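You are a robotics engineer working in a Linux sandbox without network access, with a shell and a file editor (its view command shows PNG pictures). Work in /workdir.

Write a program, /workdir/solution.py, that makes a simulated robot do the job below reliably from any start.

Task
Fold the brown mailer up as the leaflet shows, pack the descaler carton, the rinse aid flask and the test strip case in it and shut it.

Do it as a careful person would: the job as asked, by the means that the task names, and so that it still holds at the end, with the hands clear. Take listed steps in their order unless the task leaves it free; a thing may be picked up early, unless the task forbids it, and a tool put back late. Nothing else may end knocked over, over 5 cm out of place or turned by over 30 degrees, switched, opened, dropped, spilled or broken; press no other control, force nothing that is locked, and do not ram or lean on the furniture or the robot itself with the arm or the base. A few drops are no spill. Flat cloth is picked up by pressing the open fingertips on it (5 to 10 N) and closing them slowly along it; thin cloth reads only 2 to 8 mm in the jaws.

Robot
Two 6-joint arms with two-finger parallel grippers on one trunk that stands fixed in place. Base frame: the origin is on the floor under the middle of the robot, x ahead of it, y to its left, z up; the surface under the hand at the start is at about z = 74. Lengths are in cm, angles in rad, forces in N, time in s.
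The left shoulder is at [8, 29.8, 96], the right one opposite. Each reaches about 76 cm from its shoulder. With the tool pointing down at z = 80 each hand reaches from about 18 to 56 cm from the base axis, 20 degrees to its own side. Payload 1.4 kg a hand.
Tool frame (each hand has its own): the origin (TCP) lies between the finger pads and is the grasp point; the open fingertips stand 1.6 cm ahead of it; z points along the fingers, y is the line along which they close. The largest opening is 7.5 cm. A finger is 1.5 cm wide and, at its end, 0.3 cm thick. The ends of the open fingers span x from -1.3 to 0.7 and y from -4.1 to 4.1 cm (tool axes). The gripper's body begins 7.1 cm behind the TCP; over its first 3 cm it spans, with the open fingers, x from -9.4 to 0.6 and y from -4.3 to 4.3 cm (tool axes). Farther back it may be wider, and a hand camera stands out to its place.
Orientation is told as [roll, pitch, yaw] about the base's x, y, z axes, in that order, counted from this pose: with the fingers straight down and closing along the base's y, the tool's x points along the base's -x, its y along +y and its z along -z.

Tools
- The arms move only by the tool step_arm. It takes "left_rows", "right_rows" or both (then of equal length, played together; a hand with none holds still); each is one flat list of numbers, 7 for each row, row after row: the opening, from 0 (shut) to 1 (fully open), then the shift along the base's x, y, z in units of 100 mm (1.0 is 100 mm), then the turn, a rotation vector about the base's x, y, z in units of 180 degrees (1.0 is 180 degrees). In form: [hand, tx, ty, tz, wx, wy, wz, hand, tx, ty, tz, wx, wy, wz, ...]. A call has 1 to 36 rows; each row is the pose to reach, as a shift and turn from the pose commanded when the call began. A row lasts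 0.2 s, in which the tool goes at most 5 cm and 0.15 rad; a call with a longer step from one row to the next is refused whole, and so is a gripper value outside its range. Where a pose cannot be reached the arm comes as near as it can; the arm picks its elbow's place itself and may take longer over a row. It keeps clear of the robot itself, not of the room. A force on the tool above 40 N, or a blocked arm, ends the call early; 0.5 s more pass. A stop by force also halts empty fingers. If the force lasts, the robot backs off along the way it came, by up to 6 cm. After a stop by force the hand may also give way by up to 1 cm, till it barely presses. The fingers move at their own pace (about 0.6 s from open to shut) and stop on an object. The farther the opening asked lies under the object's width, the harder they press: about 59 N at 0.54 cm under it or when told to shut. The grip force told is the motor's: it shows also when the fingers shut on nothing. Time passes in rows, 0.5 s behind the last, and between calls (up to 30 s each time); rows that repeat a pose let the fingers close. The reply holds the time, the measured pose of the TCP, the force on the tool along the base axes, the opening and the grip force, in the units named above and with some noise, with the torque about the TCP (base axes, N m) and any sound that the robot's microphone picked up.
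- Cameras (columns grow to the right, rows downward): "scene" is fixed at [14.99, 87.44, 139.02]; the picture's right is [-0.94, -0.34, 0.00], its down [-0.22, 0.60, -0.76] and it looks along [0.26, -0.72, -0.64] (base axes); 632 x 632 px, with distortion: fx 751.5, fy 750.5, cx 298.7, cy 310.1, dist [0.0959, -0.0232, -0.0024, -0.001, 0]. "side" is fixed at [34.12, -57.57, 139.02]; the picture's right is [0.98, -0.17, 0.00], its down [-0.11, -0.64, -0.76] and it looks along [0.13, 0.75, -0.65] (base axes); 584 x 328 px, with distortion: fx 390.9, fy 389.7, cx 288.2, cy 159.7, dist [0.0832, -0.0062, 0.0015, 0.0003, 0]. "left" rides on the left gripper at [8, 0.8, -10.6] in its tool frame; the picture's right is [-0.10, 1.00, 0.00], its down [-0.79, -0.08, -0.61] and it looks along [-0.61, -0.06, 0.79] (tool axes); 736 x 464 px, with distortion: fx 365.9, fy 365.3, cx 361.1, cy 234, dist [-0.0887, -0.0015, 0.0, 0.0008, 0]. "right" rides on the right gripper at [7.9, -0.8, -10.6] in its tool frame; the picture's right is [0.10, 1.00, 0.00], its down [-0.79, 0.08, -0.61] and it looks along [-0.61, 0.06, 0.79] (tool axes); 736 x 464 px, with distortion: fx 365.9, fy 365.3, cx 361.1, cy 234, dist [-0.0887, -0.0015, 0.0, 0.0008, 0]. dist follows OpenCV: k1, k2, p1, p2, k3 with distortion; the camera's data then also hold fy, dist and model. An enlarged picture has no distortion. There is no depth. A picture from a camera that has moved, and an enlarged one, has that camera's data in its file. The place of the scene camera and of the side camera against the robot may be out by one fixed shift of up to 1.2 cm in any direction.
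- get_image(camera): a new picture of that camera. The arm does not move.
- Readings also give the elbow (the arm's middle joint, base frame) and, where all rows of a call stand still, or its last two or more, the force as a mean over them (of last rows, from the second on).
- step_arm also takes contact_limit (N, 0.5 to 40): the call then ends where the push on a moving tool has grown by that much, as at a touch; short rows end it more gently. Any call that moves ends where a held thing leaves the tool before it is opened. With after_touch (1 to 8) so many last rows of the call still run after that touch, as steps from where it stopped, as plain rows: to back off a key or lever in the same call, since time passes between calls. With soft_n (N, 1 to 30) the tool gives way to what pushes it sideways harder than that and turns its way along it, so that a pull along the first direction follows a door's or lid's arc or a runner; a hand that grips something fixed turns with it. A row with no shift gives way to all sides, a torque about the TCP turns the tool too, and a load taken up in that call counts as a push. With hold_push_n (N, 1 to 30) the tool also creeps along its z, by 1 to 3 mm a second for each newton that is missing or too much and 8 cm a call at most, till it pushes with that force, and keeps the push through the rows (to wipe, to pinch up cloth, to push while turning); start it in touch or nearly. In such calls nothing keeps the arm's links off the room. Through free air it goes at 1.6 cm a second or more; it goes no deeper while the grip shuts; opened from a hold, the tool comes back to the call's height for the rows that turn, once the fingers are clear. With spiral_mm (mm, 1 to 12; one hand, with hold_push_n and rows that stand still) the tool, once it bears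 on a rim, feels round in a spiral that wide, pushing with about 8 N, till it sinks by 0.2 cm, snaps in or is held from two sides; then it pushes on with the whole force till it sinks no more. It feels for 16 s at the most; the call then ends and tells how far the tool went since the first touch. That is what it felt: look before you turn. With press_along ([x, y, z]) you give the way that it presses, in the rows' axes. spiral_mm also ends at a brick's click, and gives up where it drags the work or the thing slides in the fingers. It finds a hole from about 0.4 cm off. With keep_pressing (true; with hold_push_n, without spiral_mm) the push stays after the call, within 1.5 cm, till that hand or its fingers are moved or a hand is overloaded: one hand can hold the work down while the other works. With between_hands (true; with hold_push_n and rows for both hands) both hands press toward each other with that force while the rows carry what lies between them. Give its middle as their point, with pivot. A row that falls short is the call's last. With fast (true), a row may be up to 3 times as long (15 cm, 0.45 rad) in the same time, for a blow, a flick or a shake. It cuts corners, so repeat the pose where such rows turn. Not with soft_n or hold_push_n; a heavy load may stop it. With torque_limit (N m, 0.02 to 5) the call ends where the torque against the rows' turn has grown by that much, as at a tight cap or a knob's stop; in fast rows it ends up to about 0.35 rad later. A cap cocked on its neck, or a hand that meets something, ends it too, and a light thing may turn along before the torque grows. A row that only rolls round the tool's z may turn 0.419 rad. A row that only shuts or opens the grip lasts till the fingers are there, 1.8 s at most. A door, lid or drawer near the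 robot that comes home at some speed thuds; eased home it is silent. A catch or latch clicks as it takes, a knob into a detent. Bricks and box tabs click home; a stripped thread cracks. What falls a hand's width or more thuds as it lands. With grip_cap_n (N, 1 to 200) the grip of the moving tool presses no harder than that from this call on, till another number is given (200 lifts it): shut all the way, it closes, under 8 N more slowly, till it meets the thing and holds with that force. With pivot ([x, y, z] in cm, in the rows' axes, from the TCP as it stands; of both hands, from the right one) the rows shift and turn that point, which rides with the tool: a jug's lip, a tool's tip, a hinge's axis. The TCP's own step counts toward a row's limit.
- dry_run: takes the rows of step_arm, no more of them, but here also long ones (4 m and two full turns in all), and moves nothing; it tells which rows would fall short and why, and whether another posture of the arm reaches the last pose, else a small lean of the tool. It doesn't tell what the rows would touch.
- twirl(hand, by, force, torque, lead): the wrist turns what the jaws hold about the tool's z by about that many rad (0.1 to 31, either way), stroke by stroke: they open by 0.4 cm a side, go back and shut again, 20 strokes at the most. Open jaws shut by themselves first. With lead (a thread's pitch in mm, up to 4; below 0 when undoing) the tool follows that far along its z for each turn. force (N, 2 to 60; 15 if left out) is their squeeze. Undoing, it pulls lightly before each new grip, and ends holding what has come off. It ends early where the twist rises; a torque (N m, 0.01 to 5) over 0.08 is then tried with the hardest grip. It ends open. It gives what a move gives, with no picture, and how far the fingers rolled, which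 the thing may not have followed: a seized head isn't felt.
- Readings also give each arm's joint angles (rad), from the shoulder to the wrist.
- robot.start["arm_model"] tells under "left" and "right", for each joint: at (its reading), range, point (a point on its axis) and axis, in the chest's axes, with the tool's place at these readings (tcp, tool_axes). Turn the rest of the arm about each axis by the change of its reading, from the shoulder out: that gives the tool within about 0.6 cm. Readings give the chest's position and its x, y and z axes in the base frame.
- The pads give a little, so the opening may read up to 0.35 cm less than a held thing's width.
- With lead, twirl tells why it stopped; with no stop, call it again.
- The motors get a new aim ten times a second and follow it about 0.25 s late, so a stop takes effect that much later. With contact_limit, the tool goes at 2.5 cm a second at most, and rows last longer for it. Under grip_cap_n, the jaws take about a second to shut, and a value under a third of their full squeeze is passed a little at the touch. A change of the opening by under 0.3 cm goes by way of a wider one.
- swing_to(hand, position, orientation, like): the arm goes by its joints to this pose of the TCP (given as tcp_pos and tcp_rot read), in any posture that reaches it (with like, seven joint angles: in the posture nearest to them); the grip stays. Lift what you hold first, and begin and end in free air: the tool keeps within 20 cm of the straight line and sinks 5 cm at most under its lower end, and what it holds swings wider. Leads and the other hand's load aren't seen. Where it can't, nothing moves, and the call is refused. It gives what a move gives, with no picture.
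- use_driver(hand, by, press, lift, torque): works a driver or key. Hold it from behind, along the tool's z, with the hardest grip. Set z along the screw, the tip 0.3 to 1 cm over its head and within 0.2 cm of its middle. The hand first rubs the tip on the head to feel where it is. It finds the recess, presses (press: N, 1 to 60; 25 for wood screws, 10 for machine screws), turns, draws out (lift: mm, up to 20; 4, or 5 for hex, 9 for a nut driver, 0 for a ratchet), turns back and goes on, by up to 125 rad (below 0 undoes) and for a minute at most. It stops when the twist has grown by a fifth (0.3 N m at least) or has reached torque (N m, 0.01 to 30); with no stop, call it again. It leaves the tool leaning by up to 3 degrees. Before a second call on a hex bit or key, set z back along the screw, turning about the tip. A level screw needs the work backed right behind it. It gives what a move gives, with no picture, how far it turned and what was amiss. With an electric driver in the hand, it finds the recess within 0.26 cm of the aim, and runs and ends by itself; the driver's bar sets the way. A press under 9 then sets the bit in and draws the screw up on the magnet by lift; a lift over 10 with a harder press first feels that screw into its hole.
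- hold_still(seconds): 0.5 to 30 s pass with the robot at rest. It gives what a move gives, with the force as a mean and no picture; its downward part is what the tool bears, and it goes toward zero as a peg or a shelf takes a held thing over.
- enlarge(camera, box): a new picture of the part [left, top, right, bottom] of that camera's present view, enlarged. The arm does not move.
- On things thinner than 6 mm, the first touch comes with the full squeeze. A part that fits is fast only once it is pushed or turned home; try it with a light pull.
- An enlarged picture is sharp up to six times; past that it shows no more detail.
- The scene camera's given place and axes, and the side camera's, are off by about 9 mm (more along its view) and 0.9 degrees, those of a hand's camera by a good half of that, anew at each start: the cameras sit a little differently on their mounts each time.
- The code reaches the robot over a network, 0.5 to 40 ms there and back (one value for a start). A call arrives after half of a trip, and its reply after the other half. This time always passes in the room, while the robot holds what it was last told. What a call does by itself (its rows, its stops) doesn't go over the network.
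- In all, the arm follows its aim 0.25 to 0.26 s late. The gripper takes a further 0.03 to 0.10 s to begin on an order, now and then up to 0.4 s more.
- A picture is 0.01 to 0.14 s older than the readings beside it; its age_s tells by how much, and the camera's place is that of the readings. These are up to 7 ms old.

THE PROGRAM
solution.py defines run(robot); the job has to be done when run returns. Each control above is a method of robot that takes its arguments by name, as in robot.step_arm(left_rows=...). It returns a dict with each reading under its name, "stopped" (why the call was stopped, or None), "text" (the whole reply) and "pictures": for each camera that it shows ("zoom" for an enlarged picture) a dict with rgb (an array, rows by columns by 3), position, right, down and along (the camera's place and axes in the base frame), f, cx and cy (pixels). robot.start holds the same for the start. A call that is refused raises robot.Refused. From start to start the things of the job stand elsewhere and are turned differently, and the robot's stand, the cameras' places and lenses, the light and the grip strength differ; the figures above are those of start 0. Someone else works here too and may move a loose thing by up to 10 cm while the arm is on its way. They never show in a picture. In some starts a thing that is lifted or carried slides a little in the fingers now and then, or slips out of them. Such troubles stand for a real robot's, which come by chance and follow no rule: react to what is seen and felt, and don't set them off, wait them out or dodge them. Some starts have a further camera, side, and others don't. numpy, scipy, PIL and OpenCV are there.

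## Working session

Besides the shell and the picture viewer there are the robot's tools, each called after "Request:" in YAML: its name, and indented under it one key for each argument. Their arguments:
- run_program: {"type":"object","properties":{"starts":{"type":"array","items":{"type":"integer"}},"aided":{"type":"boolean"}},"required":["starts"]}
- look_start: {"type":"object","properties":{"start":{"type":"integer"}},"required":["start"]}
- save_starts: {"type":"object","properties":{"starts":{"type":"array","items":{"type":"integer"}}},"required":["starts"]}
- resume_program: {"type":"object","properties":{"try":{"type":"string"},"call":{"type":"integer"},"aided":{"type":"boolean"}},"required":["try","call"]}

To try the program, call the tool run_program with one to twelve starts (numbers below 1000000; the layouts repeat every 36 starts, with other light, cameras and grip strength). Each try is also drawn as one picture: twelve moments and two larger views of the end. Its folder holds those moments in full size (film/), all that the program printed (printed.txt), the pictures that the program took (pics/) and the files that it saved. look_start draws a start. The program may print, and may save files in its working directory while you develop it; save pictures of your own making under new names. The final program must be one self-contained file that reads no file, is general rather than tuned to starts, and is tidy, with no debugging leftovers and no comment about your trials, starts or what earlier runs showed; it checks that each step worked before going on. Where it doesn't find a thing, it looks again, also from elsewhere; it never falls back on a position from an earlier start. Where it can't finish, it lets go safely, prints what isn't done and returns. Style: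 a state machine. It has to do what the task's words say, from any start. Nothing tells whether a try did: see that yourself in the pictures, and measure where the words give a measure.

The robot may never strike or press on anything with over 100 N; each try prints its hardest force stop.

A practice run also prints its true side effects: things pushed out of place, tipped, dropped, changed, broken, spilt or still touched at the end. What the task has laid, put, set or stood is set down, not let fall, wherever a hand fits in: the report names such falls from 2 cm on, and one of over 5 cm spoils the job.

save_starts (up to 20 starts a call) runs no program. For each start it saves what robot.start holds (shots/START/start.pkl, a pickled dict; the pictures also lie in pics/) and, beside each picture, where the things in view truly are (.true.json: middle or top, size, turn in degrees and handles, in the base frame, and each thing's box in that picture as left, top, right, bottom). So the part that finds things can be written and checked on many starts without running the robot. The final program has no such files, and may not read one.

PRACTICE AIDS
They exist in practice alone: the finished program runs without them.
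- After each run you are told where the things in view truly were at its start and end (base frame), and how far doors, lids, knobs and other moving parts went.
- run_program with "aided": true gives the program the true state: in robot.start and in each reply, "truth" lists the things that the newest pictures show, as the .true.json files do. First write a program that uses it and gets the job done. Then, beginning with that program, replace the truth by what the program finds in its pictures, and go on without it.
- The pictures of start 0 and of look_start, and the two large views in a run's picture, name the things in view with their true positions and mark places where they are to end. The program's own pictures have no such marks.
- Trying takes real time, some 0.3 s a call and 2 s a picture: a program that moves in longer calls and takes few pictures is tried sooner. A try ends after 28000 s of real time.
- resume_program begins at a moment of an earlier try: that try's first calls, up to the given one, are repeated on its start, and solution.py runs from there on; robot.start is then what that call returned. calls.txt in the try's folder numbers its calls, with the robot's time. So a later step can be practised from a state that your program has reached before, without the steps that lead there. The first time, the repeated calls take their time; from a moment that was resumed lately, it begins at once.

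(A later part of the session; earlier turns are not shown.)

```bash
cd /workdir; for s in 0 2 4 8; do echo "=== $s"; awk '/STATE crease_tuck/{f=1} f' runs/074_start$s/log.txt | grep -v "settle\|>reach\|>park" | sed 's/  */ /g; s/\. / /g; s/\.\]/]/g; s/\[ /[/g; s/-0 /0 /g; s/ | $//; s/^ //; s/lfe.*lw/lw/; s/ lo.* rw/ rw/; s/ ro.*//; s/ case\[.*//; s/ carton\[.*//' | grep -v " off (.*|\s*$" | head -52 | cut -c1-200; done
```

```text
=== 0
630 t 953 STATE crease_tuck
634 t 956 rw95
634 t 956 off (0.14 0.09 0.2) lfe-3 lt-5 rfe-3 rbe-4 ri5
635 t 958 hold>begin:387 r e[0.1 0 0 ] F[-2 -4 0] w3.05
636 t 959 hold>shut_on:387 r e[0 -0.1 -0.1] F[-2 -3 0] w0.84
637 t 960 crease_tuck>hold:387 r e[0.1 0 0 ] F[-2 -5 9] w0.84
641 t 964 rw95
641 t 964 off (0.18 -0.30 0.6) lfe-3 lt-5 rfe-3 rbe-4
642 t 965 crease_tuck>begin:388 l e[0.2 0.2 0.3] F[2 3 -1] w5.03
645 t 969 crease_tuck>shut_on:389 l e[0.1 0.2 -0.6] F[1 4 1] w0.21 | L-72 K10
646 t 973 ** left hand out of reach, approached as far as the arm can:
647 t 973 crease_tuck:391 l e[0 0 -0.1] F[-1 0 0] w0.21 | B90 L-64 K108
647 t 973 SETBACK
647 t 973 STATE recover
648 t 975 ** left hand out of reach, approached as far as the arm can:
649 t 975 recover>back_off:20 l e[0 0 0] F[1 1 0] w2.22 | L-50 K85
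649 t 975 SETBACK
649 t 975 STATE recover
650 t 976 ** right hand out of reach, approached as far as the arm can:
651 t 976 recover>back_off:20 r e[0 0 0] F[0 0 3] w1.34 |
651 t 976 SETBACK
651 t 976 STATE recover
651 t 976 STATE inspect
656 t 982 rw95
656 t 982 off (0.30 -0.14 1.0) lfe-4 lbe-3 lt-5 rfe-3 rbe-4 ri5
656 t 982 STATE carry
664 t 993 rw94
664 t 993 off (0.28 0.25 0.4) lfe-4 lbe-3 lt-4 rfe-3 rbe-4 ri4
665 t 995 carry>begin:207 r e[0.6 1.6 1.8] F[-1 -3 0] w2.98
670 t1000 carry>shut_on:208 r e[0.3 0.7 1.4] F[0 -1 -1] w0.86 | lw89 lt82
671 t1001 carry:210 r e[0.5 1.4 0.9] F[-1 -3 -0] w0.86 | mailer[36.2, 3.6, 74.4] y-12 t2
676 t1007 carry>let_go:214 r e[0.7 0.6 1.2] F[0 1 -2] w2.95 | L-76 mailer[36.8, 4.7, 74.1] y-11 t0
676 t1007 STATE inspect
681 t1012 rw95
681 t1012 off (0.09 -0.26 -0.2) lw16 lt-4 rfe-3 rbe-4 ri4 BAD
681 t1012 STATE tuck_in
685 t1015 rw94
685 t1015 off (0.11 0.18 0.2) lw16 lt-4 rfe-5 rbe-5 ri4 BAD
686 t1017 hold>begin:401 r e[0 0.6 0.2] F[-2 -1 1] w3.04
691 t1022 hold>shut_on:401 r e[0 0 0] F[-4 -3 2] w0.86
692 t1023 tuck_in>hold:401 r e[0.1 0.2 0.3] F[-2 -2 10] w0.86
696 t1027 rw94
696 t1027 off (-0.02 0.05 0.7) lw16 lt-4 rfe-5 rbe-5 ri3 BAD
697 t1028 tuck_in>begin:402 l e[1.2 0.8 0.4] F[2 3 -1] w4.46
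701 t1033 tuck_in>follow:405 l e[0.2 0 0.1] F[1 3 -0] w4.72 | L-58 K61
702 t1036 tuck_in>follow:405 l e[0.2 0.1 0 ] F[1 3 0] w5.53 | L-42 K78
703 t1037 tuck_in>follow:405 l e[0.2 0.2 0.1] F[0 3 2] w5.93 | L-30 K98
704 t1039 tuck_in>follow:405 l e[0 0.1 0 ] F[0 1 2] w5.74 | L-21 K111
705 t1041 tuck_in:406 l e[0.1 -0.3 0.6] F[-1 1 2] w3.35 | L-23 K137
706 t1043 ** stopped in
710 t1046 tuck_in>let_go:409 r e[1.1 0.5 1.5] F[0 2 -1] w2.98 | L-46 K171 mailer[36.1, 3.3, 74.5] y-14 t4
712 t1050 tuck_in>follow:412 l e[-0.1 -0.8 1.5] F[0 1 -2] w0.92 | L-33 mailer[36.0, 1.6, 74.2] y-13 t0
=== 2
659 t 962 STATE crease_tuck
663 t 964 rw95
663 t 964 off (0.69 0.03 2.7) lt-8 rfe-4 rbe-4 rt-4
664 t 966 hold>begin:387 r e[0 0.3 -0.1] F[-2 -2 1] w3.01
668 t 970 hold>shut_on:387 r e[0.1 -0.1 0 ] F[0 -1 4] w0.89 | rt83
669 t 971 crease_tuck>hold:387 r e[0.1 0 0.1] F[-2 -3 11] w0.89
673 t 974 rw95
673 t 974 off (0.73 0.02 3.9) lt-8 rfe-4 rbe-4 rt-5
674 t 976 crease_tuck>begin:388 l e[0.1 0.1 0 ] F[2 3 -1] w4.98
675 t 978 crease_tuck>shut_on:389 l e[-0.1 0.2 -0.7] F[1 3 1] w0.23 | L-65 K8
676 t 982 ** left hand out of reach, approached as far as the arm can:
677 t 982 crease_tuck:391 l e[0.1 0 0 ] F[-2 0 -0] w0.23 | K112 mailer[36.6, 4.1, 74.3] y-13 t1
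677 t 982 SETBACK
677 t 982 STATE recover
678 t 984 recover>back_off:20 l e[-0.2 0.2 0.4] F[0 0 -1] w2.20 | K58
679 t 985 ** stopped in
681 t 987 recover>back_off:20 r e[0 0 0] F[-1 0 1] w1.53 | F83 L-68 mailer[36.3, 4.1, 74.1] y-14 t0
681 t 987 SETBACK
681 t 987 STATE recover
681 t 987 STATE inspect
686 t 993 rw96
686 t 993 off (0.65 -0.02 2.2) lt-8 li3 rfe-4 rbe-4 rt-5
686 t 993 STATE tuck_in
690 t 996 rw96
690 t 996 off (0.67 0.11 2.5) lt-9 li3 rfe-5 rbe-6 rt-5
691 t 998 hold>begin:401 r e[-0.3 -0.1 -0.2] F[-2 -2 1] w3.00
695 t1002 hold>shut_on:401 r e[-0.1 0 0 ] F[2 1 3] w0.90
696 t1003 tuck_in>hold:401 r e[0 0.2 0.1] F[2 -1 9] w0.90
700 t1007 rw96
700 t1007 off (0.77 0.08 3.2) lt-9 li3 rfe-5 rbe-6 rt-5
701 t1009 tuck_in>begin:402 l e[0.3 0.3 0.4] F[2 3 -1] w4.46
704 t1012 tuck_in>follow:405 l e[0.3 0 -0.1] F[2 2 -0] w4.88 | L-52 K63
705 t1014 tuck_in>follow:405 l e[0.2 -0.2 0 ] F[3 3 1] w5.38 | L-40 K80
706 t1015 tuck_in>follow:405 l e[0.1 0 0.1] F[3 3 2] w5.99 | L-29 K99
707 t1017 tuck_in>follow:405 l e[0 0.1 0.1] F[2 1 1] w6.35 | L-19 K110
708 t1018 tuck_in:406 l e[0 0 -0.1] F[0 1 2] w4.86 | K115
709 t1021 tuck_in>let_go:409 r e[-0.1 0.2 0.6] F[3 2 0] w2.98
711 t1025 tuck_in>follow:412 l e[-0.2 0.3 -0.4] F[-2 1 1] w4.62 | L-6 mailer[36.1, 3.0, 74.1] y-18 t0
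712 t1026 tuck_in>follow:412 l e[0 0.2 -0.2] F[-1 1 2] w4.62 | L7
713 t1028 tuck_in>follow:412 l e[0 0.3 -0.2] F[-3 0 1] w4.27 | L25
714 t1029 tuck_in>follow:412 l e[0 0.2 -0.2] F[-4 1 2] w3.89 | L42 mailer[36.2, 3.2, 74.1] y-17 t0
715 t1031 tuck_in>follow:412 l e[0.2 0.1 -0.2] F[-3 2 2] w3.61 | L58 flask[36.3, 3.7, 78.7] y-13 t0
716 t1033 ** stopped in
717 t1034 ** stopped (left hand): the held thing left the tool
719 t1036 tuck_in>follow:412 l e[-0.3 0.5 -0.3] F[-3 4 2] w1.00 | L83 K93 mailer[37.0, 4.5, 74.1] y-16 t0
719 t1036 SETBACK
719 t1036 STATE recover
720 t1038 recover>back_off:20 l e[-0.3 0.1 0.5] F[-1 5 -1] w3.02
720 t1038 STATE inspect
724 t1041 rw96
724 t1041 off (0.48 0.18 2.6) lt-9 li3 rfe-5 rbe-6 rt-5
724 t1041 STATE press_lid
=== 4
592 t 896 STATE crease_tuck
596 t 899 rw96
596 t 899 off (-0.06 0.32 -0.0) lo-3 lt-8 rfe2 rbe-5 rt-7
597 t 901 hold>begin:387 r e[0 0 0] F[-2 -3 1] w3.03
598 t 902 hold>shut_on:387 r e[-0.1 0 0 ] F[-3 -3 2] w0.87
599 t 903 crease_tuck>hold:387 r e[0 0.1 0.1] F[-3 -4 9] w0.87
603 t 907 rw96
603 t 907 off (0.12 -0.23 1.0) lo-3 lt-8 rfe2 rbe-5 rt-7
604 t 909 crease_tuck>begin:388 l e[0.3 0.4 0.3] F[1 2 -0] w5.02
609 t 914 crease_tuck>shut_on:389 l e[-0.1 0.2 -0.7] F[3 3 1] w0.21 | L-67 K8
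610 t 918 ** left hand out of reach, approached as far as the arm can:
611 t 918 crease_tuck:391 l e[0.1 0 0 ] F[-2 0 0] w0.21 | L-59 K106
611 t 918 SETBACK
611 t 918 STATE recover
612 t 921 recover>back_off:20 l e[-0.3 0.1 0 ] F[0 0 -2] w2.19 | L-71 K54
613 t 924 recover>back_off:20 r e[-0.2 0 0.4] F[-1 0 -2] w2.89
613 t 924 STATE inspect
618 t 929 rw98
618 t 929 off (0.10 0.25 0.6) lt-8 rbe-5 rt-7 ri3
618 t 929 STATE tuck_in
622 t 933 rw97
622 t 933 off (0.07 0.35 0.2) L2 lo-4 lt-9 rfe2 rbe-4 rt-7 ri3
623 t 934 hold>begin:401 r e[-0.1 0 -0.1] F[-4 -2 1] w3.05
625 t 937 hold>shut_on:401 r e[0 0.1 0 ] F[-2 -2 2] w0.87 | L-72
626 t 938 tuck_in>hold:401 r e[0 0.1 0.1] F[-1 -2 5] w0.87
630 t 941 rw97
630 t 941 off (-0.36 -0.04 0.9) lo-4 lt-9 rfe2 rbe-4 rt-7 ri2
631 t 942 tuck_in>begin:402 l e[0.1 0.2 0.3] F[2 2 -2] w4.36
636 t 948 tuck_in>follow:405 l e[0 -0.3 0 ] F[2 2 -1] w4.69 | L-54 K60
637 t 950 tuck_in>follow:405 l e[0.1 -0.1 -0.1] F[2 4 1] w5.35 | L-40 K78
638 t 952 tuck_in>follow:405 l e[0 0.1 0 ] F[1 2 2] w6.02 | L-28 K97
639 t 953 tuck_in>follow:405 l e[0 0.1 0 ] F[1 2 3] w5.77 | L-18 K111
640 t 955 tuck_in:406 l e[0 0 0] F[1 2 2] w4.98 | K115
641 t 958 tuck_in>let_go:409 r e[0 -0.1 0.3] F[3 2 -1] w2.99
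643 t 962 tuck_in>follow:412 l e[0.1 0.2 -0.2] F[0 0 2] w4.63 | L-1
644 t 964 tuck_in>follow:412 l e[0.1 0.1 -0.3] F[-1 1 4] w4.12 | L15
645 t 965 tuck_in>follow:412 l e[0 0.4 0 ] F[-1 0 3] w3.41 | L37
646 t 967 tuck_in>follow:412 l e[-0.1 0.2 -0.2] F[-2 0 3] w2.40 | L56 K97 mailer[37.1, 6.0, 74.1] y-12 t0
647 t 968 ** stopped in
650 t 971 tuck_in>follow:412 l e[0.2 -0.3 0.3] F[-2 2 -1] w1.01 | L76 K68 mailer[37.2, 7.5, 74.1] y-12 t0
651 t 972 tuck_in>follow:412 l e[0 0 -0.6] F[-2 2 2] w1.01 | L84 K54
651 t 972 SETBACK
651 t 972 STATE recover
652 t 974 recover>back_off:20 l e[-0.1 0.1 0.3] F[-2 2 0] w3.02 | L22 K64
652 t 974 STATE inspect
656 t 977 rw98
656 t 977 off (0.07 0.40 -0.2) lt-9 rfe2 rbe-5 rt-7 ri4
656 t 977 STATE tuck_in
660 t 980 rw98
660 t 980 off (0.08 0.03 0.0) lt-9 rfe2 rbe-5 rt-7 ri4
661 t 981 tuck_in>begin:402 l e[0.1 -0.1 0.1] F[1 1 1] w7.45
663 t 983 tuck_in>follow:405 l e[-0.1 0.2 -0.3] F[-3 0 -0] w7.45 | L29 K69
=== 8
584 t 882 STATE crease_tuck
588 t 884 rw94
588 t 884 off (0.06 0.51 -0.4) lfe-5 lt-6 rbe-6 ri-3
589 t 886 hold>begin:387 r e[0 0 -0] F[-3 -3 0] w2.95
590 t 887 hold>shut_on:387 r e[-0.1 -0.1 -0.1] F[-3 -3 1] w0.88
591 t 888 crease_tuck>hold:387 r e[0 0 0.1] F[-2 -3 8] w0.88
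595 t 893 rw95
595 t 893 off (-0.54 0.19 -0.0) lfe-5 lt-6 rbe-6 ri-3
596 t 894 crease_tuck>begin:388 l e[0.3 0.5 0.3] F[1 3 -1] w4.97
599 t 898 crease_tuck>shut_on:389 l e[0 0.1 -0.4] F[3 4 -0] w0.21 | L-72 K11
600 t 902 ** left hand out of reach, approached as far as the arm can:
601 t 902 crease_tuck:391 l e[-0.1 0 -0.1] F[0 0 1] w0.21 | L-65 K109
601 t 902 SETBACK
601 t 902 STATE recover
602 t 905 recover>back_off:20 l e[-0.3 0.1 0.2] F[0 -1 0] w2.21 | L-68 K56
603 t 908 recover>back_off:20 r e[-0.2 0 0.7] F[0 0 -1] w2.90 | L-70 ri96
603 t 908 STATE inspect
604 t 909 ** left hand out of reach, approached as far as the arm can:
605 t 909 SETBACK
605 t 909 STATE recover
605 t 909 STATE inspect
610 t 915 rw95
610 t 915 off (-0.20 0.18 -1.3) lfe-4 lbe-3 lt-6 rbe-6
610 t 915 STATE tuck_in
614 t 918 rw95
614 t 918 off (-0.01 0.36 -0.5) lfe-4 lbe-3 lt-7 rfe-3 rbe-6
615 t 920 hold>begin:401 r e[-0.1 0 -0.1] F[-3 -3 -0] w3.03
618 t 923 hold>shut_on:401 r e[-0.1 0 0 ] F[0 -1 4] w0.89 | mailer[38.2, 4.3, 74.1] y-9 t0
619 t 924 tuck_in>hold:401 r e[0 0.1 0.2] F[0 -1 12] w0.89
623 t 928 rw95
623 t 928 off (-0.52 0.17 0.1) K-2 lfe-4 lbe-3 lt-7 rfe-3 rbe-6
624 t 930 tuck_in>begin:402 l e[0.7 0.1 -0.5] F[1 2 -2] w4.33
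629 t 935 tuck_in>follow:405 l e[0.1 0.1 -0.3] F[2 3 -0] w4.74 | L-53 K60
630 t 937 tuck_in>follow:405 l e[0.1 0.2 -0.2] F[2 4 0] w5.43 | L-41 K78
631 t 939 tuck_in>follow:405 l e[0.1 0 0.1] F[2 3 2] w5.99 | L-32 K97
632 t 940 tuck_in>follow:405 l e[0.1 -0.3 0.2] F[2 1 1] w5.87 | L-25 K113
633 t 942 tuck_in:406 l e[0.2 -0.1 0.2] F[0 1 0] w5.31 | K115
634 t 944 tuck_in>let_go:409 r e[0 0 0.7] F[3 2 -1] w2.98
636 t 948 tuck_in>follow:412 l e[0.2 0.3 -0.1] F[0 0 1] w4.80 | L-6 lt82 mailer[38.0, 4.0, 74.1] y-10 t0
637 t 950 tuck_in>follow:412 l e[0.2 0.4 -0.2] F[-2 0 3] w4.41 | L11
638 t 951 tuck_in>follow:412 l e[0.2 0.3 -0.1] F[-2 0 2] w4.41 | L26
639 t 953 tuck_in>follow:412 l e[0.2 0.2 -0.2] F[-3 2 2] w3.99 | L42
640 t 954 tuck_in>follow:412 l e[0.3 0.1 -0.1] F[-2 3 1] w3.94 | L57
641 t 956 tuck_in>follow:412 l e[0.2 0.3 -0.3] F[-2 2 2] w3.28 | B89 L75 mailer[38.2, 4.2, 74.1] y-9 t0
642 t 958 tuck_in:415 l e[0.2 -1 0.8] F[3 -2 2] w5.80 | L78 K97 mailer[38.2, 4.9, 74.1] y-9 t0
643 t 960 tuck_in>press_home:416 l e[0.2 -1.2 0.3] F[-1 2 13] w7.50 | L94 K85
644 t 971 wait 10
645 t 973 press_home>let_go:416 l e[0 0 -0.2] F[1 1 -1] w7.50
645 t 973 STATE inspect
649 t 976 rw95
649 t 976 off (-0.20 0.14 -1.3) F3 K-5 lfe-5 lbe-4 lt-7 rfe-3 rbe-6
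649 t 976 END surve@0 shift.raf@57 pry.f@84 fold.f@114 carry@175 pry.rw@194 fold.rw@216 pry.lw@264 fold.lw@288 crank@336 carry@386 twist.r@401 twist.l@475 pry.ri@550
```

```bash
cd /workdir; sed -n '/^def plan_cranking/,/^def in_the_way/p' src/g_plan.py; cat src/b_kin.py
```

```text
def plan_cranking(mailer):
    workers = ranked((('right', cranking(lean), abs(lean - 20) / 80) for lean in (8, 16, 24, 32)),
                     mailer.frame, mailer, ['right wing', 'lid'])
    holders = ranked((('left', holding(CRANK_HOLD, turn(Z, angle) @ X, 30, 0.6, 29, 0.13 * Y), 0) for angle in (5, 15)),
                     mailer.frame, mailer.folded({'back': 135, 'lid': -126}))
    return best(paired(workers, holders, mailer.frame), 'fold the back wall')


def carrying_frames(mailer, goal, far):
    """The frames on the mailer's way to a goal, bent toward the robot where it would reach beyond x = far."""
    count = int(max(abs(wrap(goal.yaw - mailer.frame.yaw)) / 6, norm(goal.origin - mailer.frame.origin) / 1.5)) + 2
    frames = [mailer.frame.toward(goal, part) for part in np.linspace(0, 1, count)]
    reach = [np.vstack(mailer.moved(frame).outline())[:, 0].max() for frame in frames]
    far = max(far, reach[0], reach[-1])
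    return [Frame(frame.origin[0] - max(0, x - far), frame.origin[1], frame.yaw) for frame, x in zip(frames, reach)]


def handles(mailer):
    """The grips by which the mailer may be carried, each with its cost and the panels that it may touch."""
    if mailer['right outer'] > 80:
        for hand, side, lean in product(HANDS, HANDS, (0, 15, 30)):
            yield (hand, wall_gripping(SIGN[side], 0, 4.4, lean, 0), abs(lean - 15) / 60), [name for name in NAMES if side in name]
        return
    for flap in [flap for flap in HANDLES if mailer[flap] > 65]:
        ways = product((-4, 4), [mailer[flap]]) if flap == 'front' else product([0], (mailer[flap], 90))
        for hand, (along, angle), end, lean in product(HANDS, ways, (1, -1), (0, 15, 30, -15)):
            yield (hand, flap_gripping(mailer, flap, along, angle, end, lean), abs(lean) / 60 + 0.3 * (flap != 'front')), [flap, 'lid']


def plan_carrying(mailer, frames):
    """The grip that carries the mailer farthest along the frames, and those that it passes."""
    plans = []
    for option, skip in handles(mailer):
        passed = list(takewhile(bool, (ranked([option], frame, mailer.moved(frame), skip) for frame in frames)))
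        if len(passed) > 1:
            swept = np.vstack([choices[0].swept for choices in passed[::3] + passed[-1:]])
            plans.append((Choice(min(choices[0].score for choices in passed), *option[:2], swept), frames[:len(passed)]))
    return best(sorted(plans, key=lambda plan: -len(plan[1]) - 3 * plan[0].score), 'move the mailer')


def plan_lid(mailer, make, what):
    """The lean of the left hand at which a move on the lid goes best, and that move."""
    moves = {lean: make(mailer['back'], mailer.lid, mailer['tuck'], lean) for lean in (8, 16, 22, 28, 35)}
    options = [('left', move, abs(lean - 15) / 50) for lean, move in moves.items()]
    chosen = best(ranked(options, mailer.frame, mailer, NAMES), what).move
    return next((lean, move) for lean, move in moves.items() if move is chosen)


def cells(points):
    return (points[..., :2] - GRID[0, 0, :2]) / CELL


def room_map(shapes):
    """For each cell of the grid, the distance to the nearest of some convex shapes."""
    canvas = np.ones(GRID.shape[:2], np.uint8)
    for corners in shapes:
        cv2.fillConvexPoly(canvas, cv2.convexHull((cells(corners) * 8).astype(np.int32)), 0, shift=3)
    return np.minimum(cv2.distanceTransform(canvas, cv2.DIST_L2, 5) * CELL, 50)


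def item_rim(name, frame):
    """Points round an item, with room for the flask's cap."""
    half = ITEMS[name][0] / 2 + 1.9 * X * name.endswith('flask')
    return frame.points(np.array(list(product((-1, -0.5, 0, 0.5, 1), (-1, 1), (0,)))) * half)


class Table:
    """The part of the table that may be used, as a map of the distance from its border."""

    def __init__(self, views, shapes):
        corners = np.vstack(shapes)
        low, high = corners.min(0), corners.max(0)
        self.far = max(60, high[0])
        self.flat_place = Frame(np.clip(self.far - 29, 31.5, 38.5), 0, -90)
        votes = sum(bare_table(view, GRID.reshape(-1, 3)) for view in views).reshape(GRID.shape[:2])
        usable = ((votes > 0) | (room_map(shapes) < 2.5)).astype(np.uint8)
        usable = cv2.morphologyEx(usable, cv2.MORPH_CLOSE, np.ones((3, 3)))
        usable &= ((GRID >= (max(18, low[0] - 4), low[1] - 8, 0)) & (GRID <= (self.far, max(34, high[1] + 2), 99))).all(2)
        self.room = cv2.distanceTransform(usable, cv2.DIST_L2, 5) * CELL

    def room_while_flat(self, blank, flap):
        """For each cell, how far it lies outside what the blank and the hands will need if this flap is folded first."""
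        carried = blank.folded({flap: 90})
        swept = [corners for frame in carrying_frames(carried, self.flat_place, self.far) for corners in carried.moved(frame).outline()]
        worked = blank.outline([flap]) + Mailer(self.flat_place).outline(['left wing', 'right wing'])
        return np.minimum.reduce([room_map(swept) - 1.5, room_map(worked) - 4.2, room_while_building(carried)])


def room_while_building(mailer):
    """For each cell, how far it lies outside what the mailer and the hands need at the building place."""
    placed = mailer.moved(BUILDING_PLACE)
    worked = ['base'] + ['front'] * (mailer['front'] < 60) + [side + ' inner' for side in HANDS]
    return np.minimum(room_map(placed.outline()) - 1.5, room_map(placed.outline(worked)) - 4.2)


def in_the_way(name, frame, room):
# ---------------------------------------------------------------- kinematics

LOWER = vec(-2.58, -1.53, 0.04, -1.535, 0.04, -2.058)
UPPER = vec(3.01, 2.05, 3.05, 1.535, 3.10, 2.058)
UPPER_ARM, FOREARM, WRIST = 26.4, np.hypot(24.5, 6.0), 7.4
ELBOW_SET = np.arctan2(6.0, 24.5)
WRIST_TO_TCP = vec(4.4, 0, 16.63)
STIFFNESS = vec(80, 80, 80, 10, 10, 10)
LARGEST_GIVE = 0.195
FULL_WIDTH = 7.5


def arm_base(hand):
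    return vec(6, -30 * SIGN[hand], 96)


def wrist_axes(swing, pitch, tilt):
    return turn(Z, swing / DEG) @ turn(Y, pitch / DEG) @ turn(X, tilt / DEG) @ DOWN


def joints_for(hand, pose):
    """The six joint angles that give the pose, or None if it is too far away."""
    k = SIGN[hand]
    wrist = pose.place - pose.axes @ WRIST_TO_TCP - arm_base(hand)
    swing = np.arctan2(wrist[1], wrist[0])
    ahead, fingers = vec(np.cos(swing), np.sin(swing), 0), pose.axes[:, 2]
    tilt = np.arcsin(max(-1.0, min(1.0, ahead[0] * fingers[1] - ahead[1] * fingers[0])))
    pitch = np.arctan2(-(fingers @ ahead), -fingers[2])
    out = np.hypot(wrist[0], wrist[1]) - 2 + WRIST * np.sin(pitch)
    up = wrist[2] + WRIST * np.cos(pitch)
    span = np.hypot(out, up)
    spread = (span ** 2 + UPPER_ARM ** 2 - FOREARM ** 2) / (2 * span * UPPER_ARM)
    if abs(spread) > 1:
        return None
    shoulder = np.arctan2(out, up) - np.arccos(spread)
    forearm = np.arctan2(out - UPPER_ARM * np.sin(shoulder), up - UPPER_ARM * np.cos(shoulder))
    elbow = (forearm + ELBOW_SET - shoulder) % (2 * np.pi)
    roll = wrist_axes(swing, pitch, tilt).T @ pose.axes[:, 0]
    return vec(k * swing, shoulder, elbow, pitch + np.pi - shoulder - elbow,
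               np.pi / 2 - k * tilt, k * np.arctan2(roll[1], roll[0]))


def arm_points(hand, q):
    """Shoulder, elbow, end of the forearm and wrist, and a function for directions in the arm's plane."""
    ahead = vec(np.cos(q[0]), SIGN[hand] * np.sin(q[0]), 0)

    def direction(angle):
        return ahead * np.sin(angle) + Z * np.cos(angle)

    shoulder = arm_base(hand) + 2 * ahead
    elbow = shoulder + UPPER_ARM * direction(q[1])
    fore = elbow + FOREARM * direction(q[1] + q[2] - ELBOW_SET)
    return shoulder, elbow, fore, fore + WRIST * direction(q[1] + q[2] + q[3]), direction


def pose_at(hand, q, width=0.0):
    k = SIGN[hand]
    axes = wrist_axes(k * q[0], q[1] + q[2] + q[3] - np.pi, k * (np.pi / 2 - q[4])) @ turn(Z, k * q[5] / DEG)
    return Pose(arm_points(hand, q)[3] + axes @ WRIST_TO_TCP, axes, width)


def joint_torques(hand, q, pose):
    """The joint torques that exert the pose's force and torque."""
    k = SIGN[hand]
    shoulder, elbow, fore, wrist, direction = arm_points(hand, q)
    across = cross(Z, direction(np.pi / 2))
    tilt_axis = -k * direction(q[1] + q[2] + q[3] - np.pi / 2)
    joints = ((arm_base(hand), k * Z), (shoulder, across), (elbow, across), (fore, across),
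              (wrist, tilt_axis), (wrist, k * pose.axes[:, 2]))
    return vec(*(axis @ (cross((pose.place - point) / 100, pose.force) + pose.torque) for point, axis in joints))


def joint_room(q):
    """How far the joints are from their limits, and the arm from being stretched out."""
    if q is None:
        return -9.0
    return min((q - LOWER).min(), (UPPER - q).min(), (q[2] - ELBOW_SET - 0.3) / 2)


FINGER_BALLS = np.array([(-0.2, 0.2, 0.7, 0.9), (-1.2, 0.3, -1.7, 1.8), (-1.4, 0.9, -4.6, 2.2),
                         (-5, 0.7, -5, 1.8), (-8, 0.3, -6, 1.5)])
BODY_BALLS = np.array([(x, y, -8, 2.0) for x in (-1, -7.8) for y in (-2.8, 0, 2.8)]
                      + [(-4.4, y, -8.8, 2.2) for y in (-3.4, 3.4)]
                      + [(-4.4, 0, z, 3.3) for z in (-11.5, -15.5, -19)]
                      + [(1, 0, -13, 1), (4.5, 0, -12.5, 1), (8.5, 0, -11.3, 1.9)])
FINGERS = 2 * len(FINGER_BALLS)
SHOULDERS = np.array([(7, y, 95, 6.5) for y in (-30, 30)])


def balls(hand, pose, q=None):
    """Rows (x, y, z, radius) of balls that fill the fingers, the hand and the arm."""
    q = joints_for(hand, pose) if q is None else q
    finger = FINGER_BALLS + (0, pose.width / 2, 0, 0)
    tool = np.vstack([finger, finger * (1, -1, 1, 1), BODY_BALLS])
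    tool[:, :3] = pose.place + tool[:, :3] @ pose.axes.T
    shoulder, elbow, fore, wrist, direction = arm_points(hand, q)
    knee = elbow + 6 * direction(q[1] + q[2] - np.pi / 2)
    arm = [(*(wrist + 4.5 * direction(q[1] + q[2] + q[3] - np.pi / 2)), 3.8), (*fore, 4.6)]
    arm += [(*(knee + (fore - knee) * part), 4.0) for part in (0.82, 0.65, 0.45, 0.25, 0.05)]
    arm += [(*(shoulder + (elbow - shoulder) * part), 4.6) for part in (1.0, 0.75, 0.5)]
    return np.vstack([tool, arm])


def gap(these, those):
    return (cdist(these[:, :3], those[:, :3]) - these[:, None, 3] - those[None, :, 3]).min()


def platform_room(body):
    """The clearance of a hand and its forearm from the robot's stand, and of the hand from the shoulders and the trunk."""
    low, hand = body[:-3], body[:FINGERS + len(BODY_BALLS)]
    return min((np.hypot(np.maximum(low[:, 0] - 15, 0), np.maximum(low[:, 2] - 89, 0)) - low[:, 3]).min(),
               gap(hand, SHOULDERS), (hand[:, 0] - hand[:, 3]).min() - 2)


def table_room(body):
    return (body[FINGERS:, 2] - body[FINGERS:, 3]).min() - TABLE


def ease(hand, path):
    """How easily the hand follows the path (it can if above 0), and the balls that it sweeps."""
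    worst, swept = 1.0, []
    for pose in path:
        q = joints_for(hand, pose)
        worst = min(worst, (joint_room(q) - 0.03) / 0.25)
        if worst < 0:
            return worst - 1, None
        swept.append(balls(hand, pose, q))
        worst = min(worst, (min(platform_room(swept[-1]), table_room(swept[-1])) - 0.8) / 3)
        if norm(pose.force) > 5:
            give = joint_torques(hand, q, pose) / STIFFNESS
            ordered = np.clip(q + give, LOWER, UPPER)
            order = balls(hand, pose_at(hand, ordered, pose.width), ordered)
            worst = min(worst, (platform_room(order) - 0.5) / 2)
            if norm(pose.force) > 13:
                worst = min(worst, (LARGEST_GIVE - np.abs(give).max()) / 0.04)
    return worst, np.vstack(swept)


def joint_path(hand, start, goal):
    """The poses on the way from one pose to another when all joints move evenly."""
    first, last = joints_for(hand, start), joints_for(hand, goal)
    count = int(max(np.abs(last - first).max() / 0.11, norm(goal.place - start.place) / 3.5)) + 1
    return [pose_at(hand, first + (last - first) * (i + 1) / count, goal.width) for i in range(count)]
```

```bash
cd /workdir; echo == 3; dev/lg 074_start3 62 100 | cut -c1-230; grep -h "\*\*" runs/074_start3/log.txt | cut -c1-250; echo == 2;  dev/lg 074_start2 38 82; dev/lg 074_start2 125 175 "off ("; grep -h "\*\*" runs/074_start2/log.txt | head -5| cut -c1-250
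```

```text
== 3
62 t 92 shift>pick:342 r e[0 0 0] F[1 0 1] w4.96
63 t 94 shift>pick:342 r e[0.1 0.1 0.6] F[-1 0 -2] w4.96 | carton[37.0, -23.5, 77.4] y19 t0
65 t 96 shift:346 r e[0.1 0.1 0.1] F[0 0 0] w4.96 | carton[33.5, -30.1, 75.1] y-1 t0
66 t 97 shift>set_down:349 r e[0.1 0.1 0 ] F[-1 1 3] w4.96
67 t 98 shift>set_down:349 r e[0.1 0.1 -0.4] F[-1 0 5] w4.96
68 t 100 shift>set_down:349 r e[-0.2 0.1 0.2] F[-1 0 -2] w5.86
68 t 100 STATE inspect
72 t 103 look inspect:38 (36.3 4.9 -18) cpu 0.2
72 t 103 off (0.09 -0.07 1.4)
72 t 103 STATE shift rinse aid flask
75 t 111 SETBACK
75 t 111 STATE recover
75 t 111 STATE inspect
80 t 118 look inspect:38 (36.2 4.9 -17) cpu 1.4
80 t 118 off (-0.06 -0.09 1.6)
80 t 118 item rinse aid flask 22.8 27.9 112 true [23.1, 27.3, 75.0]
80 t 118 STATE shift rinse aid flask
84 t 127 pick>over_item:342 r e[0.2 -0.1 -0.2] F[-1 -6 0] w7.46
86 t 128 ** right hand out of reach, approached as far as the arm can: row 3 (row 3: the arm would meet the robot's body; short by 1.1 cm and 0.017 rad)
87 t 129 pick>over_item:342 r e[-0.1 -0.1 -0.2] F[0 0 0] w7.46
87 t 129 SETBACK
87 t 129 STATE recover
88 t 132 recover>back_off:20 r e[-0.1 -0.3 0.9] F[-1 -1 -2] w7.46
88 t 132 STATE inspect
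93 t 138 look inspect:38 (36.2 4.9 -17) cpu 1.3
93 t 138 off (-0.03 -0.11 1.6)
93 t 138 STATE shift rinse aid flask
96 t 146 SETBACK
96 t 146 STATE recover
96 t 146 STATE inspect
100 t 152 look inspect:38 (36.3 5.0 -17) cpu 1.2
100 t 152 off (0.05 0.04 1.6)
100 t 152 item rinse aid flask 23.0 26.8 118 true [23.1, 27.3, 75.0]
100 t 152 STATE shift rinse aid flask
  86 t 128    ** right hand out of reach, approached as far as the arm can: row 3 (row 3: the arm would meet the robot's body; short by 1.1 cm and 0.017 rad)
 105 t 160    ** right hand out of reach, approached as far as the arm can: row 3 (row 3: the arm would meet the robot's body; short by 1.4 cm and 0.017 rad)
== 2
39 t 66 item descaler carton 30.1 -21.1 -130 true [29.2, -22.4, 74.9]
39 t 66 offsets [-2.98 0.18 -0.3 1.36 -1.66 -2.36] [0.76 -0.41 -0.22 -3.59 -2.03 3.62] mounts [0.74 -0.14 -0.15 -0.07 -0.21 -0.08] [0.45 0.34 -0.24 0.18 -0.1 0.3 ]
39 t 66 mailer (36.7 20.7 -71) items {'test': '29.9 -7.2 68', 'rins': '42.3 40.9 22', 'desc': '30.1 -21.1 -130'} flat [37.06 0 74 ]
39 t 66 shift [0.05 1.33 0 ] yaw 2.4 true items {'test': ([28.2, -8.0, 74.8], 64.0), 'desc': ([29.2, -22.4, 74.9], -132.0), 'rins': ([43.4, 39.6, 75.0], 20.0)}
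39 t 66 STATE inspect
43 t 73 look inspect:38 (36.6 20.8 -71) cpu 0.2
43 t 73 off (-0.07 -0.16 2.3)
43 t 73 STATE shift test strip case
47 t 82 pick>over_item:342 l e[-0.2 0.3 -0.3] F[0 1 2] w7.51
49 t 83 pick>over_item:342 l e[0.1 0.4 -0.3] F[0 1 5] w7.50
54 t 89 shift>pick:342 l e[0.1 0 -0.2] F[-1 -2 6] w4.30
55 t 90 shift>pick:342 l e[0.5 -0.2 0.9] F[0 -1 -1] w4.28 | case[28.0, -7.5, 76.8] y64 t1
57 t 93 ** stopped in row 4 (left hand): the force on the tool passed its limit at 40 N (the readings are from after the stop)
59 t 95 shift:346 l e[0 -0.1 -0.1] F[0 0 1] w4.28 | case[24.4, -6.4, 74.8] y89 t0
59 t 95 SETBACK
59 t 95 STATE recover
60 t 96 recover>set_down:18 l e[-0.1 -0.3 -0.3] F[-2 -1 7] w4.33 | case[24.6, -6.3, 74.8] y88 t0
61 t 97 ** stopped in row 1 (left hand): the held thing left the tool
63 t 98 ** stopped (left hand): the held thing left the tool
63 t 98 recover>set_down:18 l e[0 -0.1 0 ] F[1 1 2] w4.55 | case[25.2, -6.4, 74.8] y91 t0
63 t 98 SETBACK
63 t 98 STATE recover
64 t 99 recover>set_down:18 l e[0 -0.2 -0.3] F[-1 -1 4] w5.13 | case[25.4, -6.4, 74.8] y93 t1
65 t 100 recover>set_down:18 l e[0 -0.2 -0.6] F[-1 0 6] w5.13
66 t 102 recover>set_down:18 l e[0.1 -0.6 0.5] F[0 0 -2] w6.06
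66 t 102 STATE inspect
71 t 109 look inspect:38 (36.6 20.9 -70) cpu 1.3
71 t 109 off (-0.24 -0.06 2.5)
71 t 109 item test strip case 26.3 -5.5 95 true [25.4, -6.4, 74.8]
71 t 109 STATE shift rinse aid flask
74 t 115 pick>over_item:342 l e[-0.1 0 0.3] F[0 1 1] w7.46
76 t 116 pick>over_item:342 l e[0 0.3 0.3] F[1 0 2] w7.46
78 t 119 shift>pick:342 l e[0 0.1 0.1] F[0 0 -0] w4.66
79 t 120 shift>pick:342 l e[0 0 0.2] F[0 0 -2] w4.66 | flask[43.5, 39.4, 78.0] y20 t0
81 t 124 shift:346 l e[0.1 0 -0.2] F[-1 0 1] w4.66 | flask[60.3, 41.4, 75.5] y2 t0
82 t 125 shift>set_down:349 l e[0 -0.2 -0.2] F[0 0 1] w4.66 | flask[60.4, 41.4, 75.2] y2 t0
125 t 187 look pry>begin:179 (36.4 19.9 -71) cpu 0.1
126 t 189 pry>begin:179 l e[0 0.4 0 ] F[0 1 2] w7.51
131 t 195 pry:181 l e[0.6 0.9 0.3] F[-4 0 28] w7.47
132 t 196 ** stopped in row 4 (left hand): the force on the tool passed its limit at 40 N (the readings are from after the stop)
134 t 198 pry:183 l e[0 -0.1 0 ] F[0 0 2] w6.99
134 t 198 SETBACK
134 t 198 STATE recover
135 t 202 recover>back_off:20 l e[-0.3 -0.4 0.1] F[0 -1 -2] w7.45
135 t 202 STATE inspect
139 t 205 look inspect:38 (36.5 20.8 -71) cpu 1.3
139 t 205 STATE pry front
143 t 211 look pry>begin:179 (36.5 19.8 -71) cpu 0.1
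144 t 212 pry>begin:179 l e[-0.3 0.2 0.1] F[0 0 1] w7.45
149 t 218 pry:181 l e[0.6 0.6 0.2] F[-1 1 25] w7.45
150 t 220 pry:183 l e[0.5 0.5 0.1] F[-1 -2 22] w6.36 | mailer[36.3, 19.0, 74.2] y-73 t0
151 t 224 pry:184 l e[0.6 -0.1 0.3] F[-2 -2 20] w5.79
152 t 226 pry>let_go:185 l e[0 0.2 -0.1] F[1 2 0] w7.48
152 t 226 STATE inspect
156 t 230 look inspect:38 (36.3 20.6 -71) cpu 0.3
156 t 230 STATE pry front
160 t 235 look pry>begin:179 (36.3 19.7 -71) cpu 0.1
161 t 237 pry>begin:179 l e[-0.1 -0.1 -0.3] F[1 0 1] w7.48
164 t 241 pry:181 l e[0.6 0.6 0.2] F[-2 2 26] w7.47
165 t 243 pry:183 l e[0.5 0.6 0.2] F[-3 -2 25] w6.40 | mailer[36.0, 18.9, 74.2] y-74 t0
166 t 246 pry:184 l e[0.6 0.1 0.1] F[-3 -3 22] w6.42 | F37
167 t 249 pry>let_go:185 l e[0 0 -0.1] F[2 2 0] w7.52 | F13
167 t 249 STATE inspect
171 t 253 look inspect:38 (36.2 20.4 -71) F12 cpu 0.2
171 t 253 STATE fold front
175 t 256 look hold>begin:190 (36.2 20.0 -71) F12 cpu 0.1
  57 t  93    ** stopped in row 4 (left hand): the force on the tool passed its limit at 40 N (the readings are from after the stop)
  61 t  97    ** stopped in row 1 (left hand): the held thing left the tool
  63 t  98    ** stopped (left hand): the held thing left the tool
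 132 t 196    ** stopped in row 4 (left hand): the force on the tool passed its limit at 40 N (the readings are from after the stop)
 517 t 761    ** heard: click, click
```

```bash
cd /workdir; echo == 4; awk '/STATE twist_ears left/{f=1} /STATE pry right inner/{f=0} f' runs/074_start4/log.txt | grep -v "settle\|>reach\|>park" | sed 's/  */ /g; s/\. / /g; s/\.\]/]/g; s/\[ /[/g; s/-0 /0 /g; s/ | $//; s/^ //' | cut -c1-180 | head -48; echo == 0; grep "\*\*" runs/074_start0/log.txt | head -6 | cut -c1-200; for s in 0 1; do grep -n "lw[0-9]* \|lw[0-9]*$" runs/074_start$s/log.txt | grep -v "look\|off" | sed 's/  */ /g' | cut -c1-150 | tail -5; done
```

```text
== 4
306 t 449 STATE twist_ears left
310 t 455 look hold>begin:233 (38.0 -0.4 -93) F87 B77 L-79 lfe-11 lbe-13 lw103 rfe90 rbe88 rw97 cpu 0.1
310 t 455 off (-0.07 -0.15 0.1)
311 t 457 hold>begin:233 r e[-0.1 0.2 0.1] F[0 0 1] w7.49
315 t 462 twist_ears>hold:233 r e[-0.2 0.7 0.5] F[0 -2 27] w7.48
319 t 465 look twist_ears>begin:238 (38.1 -0.9 -93) F86 B77 L-79 lfe-11 lbe-13 lw103 rfe90 rbe88 rw97 cpu 0.1
319 t 465 off (0.44 -0.01 -0.3)
320 t 467 twist_ears>begin:238 l e[0 0.2 -0.1] F[-1 -1 1] w3.38
322 t 470 twist_ears>shut_on:239 l e[0 0.1 0.4] F[0 3 0] w0.19 | lbe8
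323 t 475 twist_ears:241 l e[0.5 0.1 0.1] F[-3 -2 -1] w0.19 | B88 lbe148 ro-4 rt2 ri2 mailer[37.4, -0.5, 74.7] y-93 t0
324 t 484 wait 8.0 | lbe150
325 t 486 twist_ears:243 l e[0.3 -0.2 0.3] F[2 3 -2] w0.19 | lbe93 lo0 ro-1
326 t 488 twist_ears>let_go:244 l e[-0.1 -0.3 0.2] F[0 0 -2] w1.91 | B79 lbe89 rt-1 mailer[37.4, -0.5, 74.1] y-93 t0
330 t 491 look twist_ears>begin:238 (38.0 -0.6 -93) F86 B78 L-78 lfe-11 lbe88 lw102 rfe90 rbe88 rw97 cpu 0.2
330 t 491 off (0.13 -0.09 0.3)
331 t 493 ** stopped in row 5 (left hand): the force on the tool passed its limit at 40 N (the readings are from after the stop)
333 t 495 twist_ears>begin:238 l e[0 0.1 -0.1] F[-2 0 2] w3.39 | F90 lfe-11 ri1
333 t 495 SETBACK
333 t 495 STATE recover
334 t 497 recover>back_off:20 l e[-0.2 -0.4 0.1] F[-1 0 -2] w5.42 | F87
335 t 501 recover>back_off:20 r e[0 -0.2 0.2] F[-1 0 -1] w7.49
335 t 501 STATE inspect
340 t 512 look inspect:38 (38.1 -0.2 -93) F87 B78 L-79 lfe-10 lbe89 lw103 rfe91 rbe88 rw97 cpu 1.5
340 t 512 off (-0.23 -0.02 0.2)
340 t 512 STATE twist_ears left
344 t 519 look hold>begin:233 (37.9 -0.3 -93) F87 B78 L-79 lfe-10 lbe89 lw103 rfe91 rbe88 rw97 cpu 0.1
344 t 519 off (-0.12 -0.22 0.4)
345 t 521 hold>begin:233 r e[0 0.2 0 ] F[-1 0 0] w7.49
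347 t 524 twist_ears>hold:233 r e[-0.3 0.8 0.5] F[-1 -3 27] w7.45
351 t 530 look twist_ears>begin:238 (37.8 -0.7 -93) F86 B79 L-79 lfe-9 lbe88 lw102 rfe91 rbe88 rw97 cpu 0.1
351 t 530 off (0.30 -0.24 -0.0)
352 t 531 ** stopped in row 5 (left hand): the force on the tool passed its limit at 40 N (the readings are from after the stop)
354 t 533 twist_ears>begin:238 l e[0.1 0.2 -0.1] F[-1 -2 2] w3.40 | F90
354 t 533 SETBACK
354 t 533 STATE recover
355 t 536 recover>back_off:20 l e[-0.1 -0.4 0 ] F[0 1 -1] w5.38 | F87
356 t 539 recover>back_off:20 r e[-0.1 -0.2 0.2] F[0 0 -2] w7.47
356 t 539 STATE inspect
361 t 550 look inspect:38 (38.0 -0.2 -93) F87 B79 L-79 lfe-10 lbe89 lw103 rfe91 rbe87 rw98 cpu 1.4
361 t 550 off (-0.24 -0.05 0.3)
361 t 550 STATE twist_ears left
365 t 557 look hold>begin:233 (37.9 -0.3 -93) F87 B79 L-79 lfe-10 lbe89 lw103 rfe91 rbe87 rw98 cpu 0.1
365 t 557 off (-0.14 -0.15 0.4)
366 t 559 hold>begin:233 r e[0 0.2 0.3] F[0 0 1] w7.47
371 t 565 twist_ears>hold:233 r e[-0.3 0.6 0.4] F[-1 1 24] w7.47
375 t 570 look twist_ears>begin:238 (37.7 -0.7 -93) F87 B79 L-79 lfe-9 lbe88 lw102 rfe91 rbe87 rw98 cpu 0.1
375 t 570 off (0.30 -0.34 -0.1)
376 t 572 twist_ears>begin:238 l e[0.2 -0.7 -1.7] F[-5 -1 14] w3.44 | F93 lfe19
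== 0
  32 t  54    ** left hand out of reach, approached as far as the arm can: row 12 (row 12: the arm would meet the other arm; short by 0.4 cm and 0.0 rad)
 474 t 726    ** heard: click, click
 520 t 801    ** heard: click, click
 575 t 881    ** stopped in row 3 (left hand): the held thing left the tool
 646 t 973    ** left hand out of reach, approached as far as the arm can: row 17 (row 17: the arm would meet the other arm; short by 0.5 cm and 0.105 rad)
 648 t 975    ** left hand out of reach, approached as far as the arm can: row 4 (row 4: the arm would meet the other arm; short by 0.7 cm and 0.0 rad)
266: 310 t 436 fold>follow:195 l e[ 0.4 -0.1 0.2] F[-1. -3. 4.] w0.00 | lw158
267: 311 t 436 fold>follow:195 l e[0.5 0. 0.3] F[-2. -4. 4.] w0.00 | lw172
270: 314 t 446 fold>let_go:197 l e[-0.1 -0. 0.9] F[-0. 4. -1.] w4.50 | lw102
601: 670 t1000 carry>shut_on:208 r e[0.3 0.7 1.4] F[-0. -1. -1.] w0.86 | lw89 lt82
603: 675 t1005 settle r e[0.3 0.4 0.6] F[ 0. 1. -1.] w0.86 | lw88 mailer[36.7, 4.8, 74.7] y-11 t1 case[37.1, 5.8, 75.7] y-10 t1 carton[37.0, 5.8, 77.4
85: 102 t 145 fold>follow:195 l e[0.1 0.1 0.3] F[-2. -3. 2.] w0.00 | lw156
86: 103 t 146 fold>follow:195 l e[0.5 0. 0.5] F[-1. -2. 2.] w0.00 | lw170
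87: 104 t 146 fold>follow:195 l e[0.4 0. 0.5] F[-2. -2. 3.] w0.00 | lw172
89: 106 t 156 fold>let_go:197 l e[-0. -0.1 0.4] F[ 0. -0. -1.] w4.52 | lw102
103: 121 t 178 carry>shut_on:208 l e[0.2 0.1 0. ] F[1. 1. 3.] w0.26 | lw90 mailer[30.2, -1.4, 74.2] y-75 t0
```

```bash
cd /workdir; echo == 8; dev/lg 074_start8 498 556 "off (\|look" ; echo == 0; dev/lg 074_start0 588 612 "off (\|look"
```

```text
== 8
498 t 770 shift:346 r e[0 -0.2 0.1] F[0 1 1] w5.13 | carton[25.7, -22.7, 75.1] y71 t1
499 t 771 shift>set_down:349 r e[0 -0.1 -0.1] F[-1 1 2] w5.13
500 t 772 shift>set_down:349 r e[0 -0.1 -0.5] F[0 0 6] w5.09
501 t 775 shift>set_down:349 r e[-0.1 -0.1 0.2] F[0 0 -1] w5.98 | carton[25.6, -22.8, 74.9] y71 t0
501 t 775 STATE inspect
505 t 778 STATE pack descaler carton
508 t 782 pick>over_item:369 r e[0.2 0 0 ] F[-1 0 1] w7.51
510 t 783 pick>over_item:369 r e[0.1 0.1 0 ] F[0 0 1] w7.51
511 t 785 pack>pick:369 r e[0.1 0 0 ] F[0 0 3] w4.95
512 t 786 pack>pick:369 r e[0.2 -0.3 0.1] F[0 0 -2] w4.95 | carton[25.8, -22.7, 77.9] y71 t0
514 t 792 pack:372 r e[0 0.3 -0.2] F[4 -4 -2] w4.95 | carton[41.5, 0.4, 84.1] y91 t1
519 t 797 pack:375 r e[0 0.1 0.1] F[-1 0 0] w4.95 | carton[41.7, 0.4, 77.1] y91 t1
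520 t 798 pack>set_down:376 r e[0 0 -0.2] F[0 1 1] w4.95
521 t 799 pack>set_down:376 r e[0.1 -0.1 -0.5] F[1 -1 2] w4.95
522 t 801 pack>set_down:376 r e[0.2 -0.2 0.7] F[0 -1 -1] w5.84 | carton[41.8, 0.5, 76.8] y91 t0
523 t 801 STATE inspect
527 t 804 STATE pack rinse aid flask
529 t 806 SETBACK
529 t 806 STATE recover
529 t 806 STATE inspect
533 t 809 STATE find rinse aid flask
537 t 815 item rinse aid flask 39.9 32.9 0 true [40.9, 32.7, 75.0]
537 t 815 STATE inspect
542 t 822 STATE pack rinse aid flask
545 t 827 pick>over_item:369 l e[0 0.1 0 ] F[1 0 1] w7.53
547 t 828 pick>over_item:369 l e[0 0.2 0.1] F[-1 -1 2] w7.53
550 t 832 pack>pick:369 l e[-0.1 0 0 ] F[-1 0 2] w4.57
551 t 833 pack>pick:369 l e[-0.1 -0.2 0.4] F[-1 0 -2] w4.57 | flask[41.0, 32.7, 77.7] y2 t0
553 t 842 pack:372 l e[0.1 0.2 0 ] F[-4 -5 -1] w4.57 | flask[41.5, -0.1, 83.6] y-88 t1
555 t 844 pack:375 l e[0.1 0.2 -0.1] F[0 0 5] w4.57 | flask[41.4, 0.0, 78.8] y-88 t1
556 t 845 pack>set_down:376 l e[0.1 0.2 -0.5] F[-1 -1 5] w4.57
== 0
591 t 902 STATE pack rinse aid flask
594 t 908 pick>over_item:369 l e[-0.1 0 -0.1] F[0 0 2] w7.50
596 t 910 pick>over_item:369 l e[-0.2 0.2 0.1] F[-1 0 1] w7.50
599 t 913 pack>pick:369 l e[-0.2 0 0 ] F[-1 0 2] w4.55
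600 t 914 pack>pick:369 l e[-0.1 -0.1 0.6] F[0 -2 -2] w4.55 | flask[36.1, 49.7, 77.4] y-143 t0
602 t 923 pack:372 l e[0.1 -0.1 0 ] F[-4 -4 -1] w4.55 | flask[40.3, 0.9, 83.8] y92 t1
603 t 924 pack:375 l e[0.2 0.2 0.1] F[-1 1 3] w4.55 | flask[40.0, 1.2, 78.7] y92 t0
604 t 925 pack>set_down:376 l e[0.1 0.2 -0.3] F[-1 -1 4] w4.55
605 t 926 pack>set_down:376 l e[0.1 0.2 -0.6] F[-3 -1 4] w4.55
606 t 928 pack>set_down:376 l e[0.1 0 0 ] F[0 -1 -1] w5.46
607 t 928 STATE inspect
611 t 931 STATE carry
```

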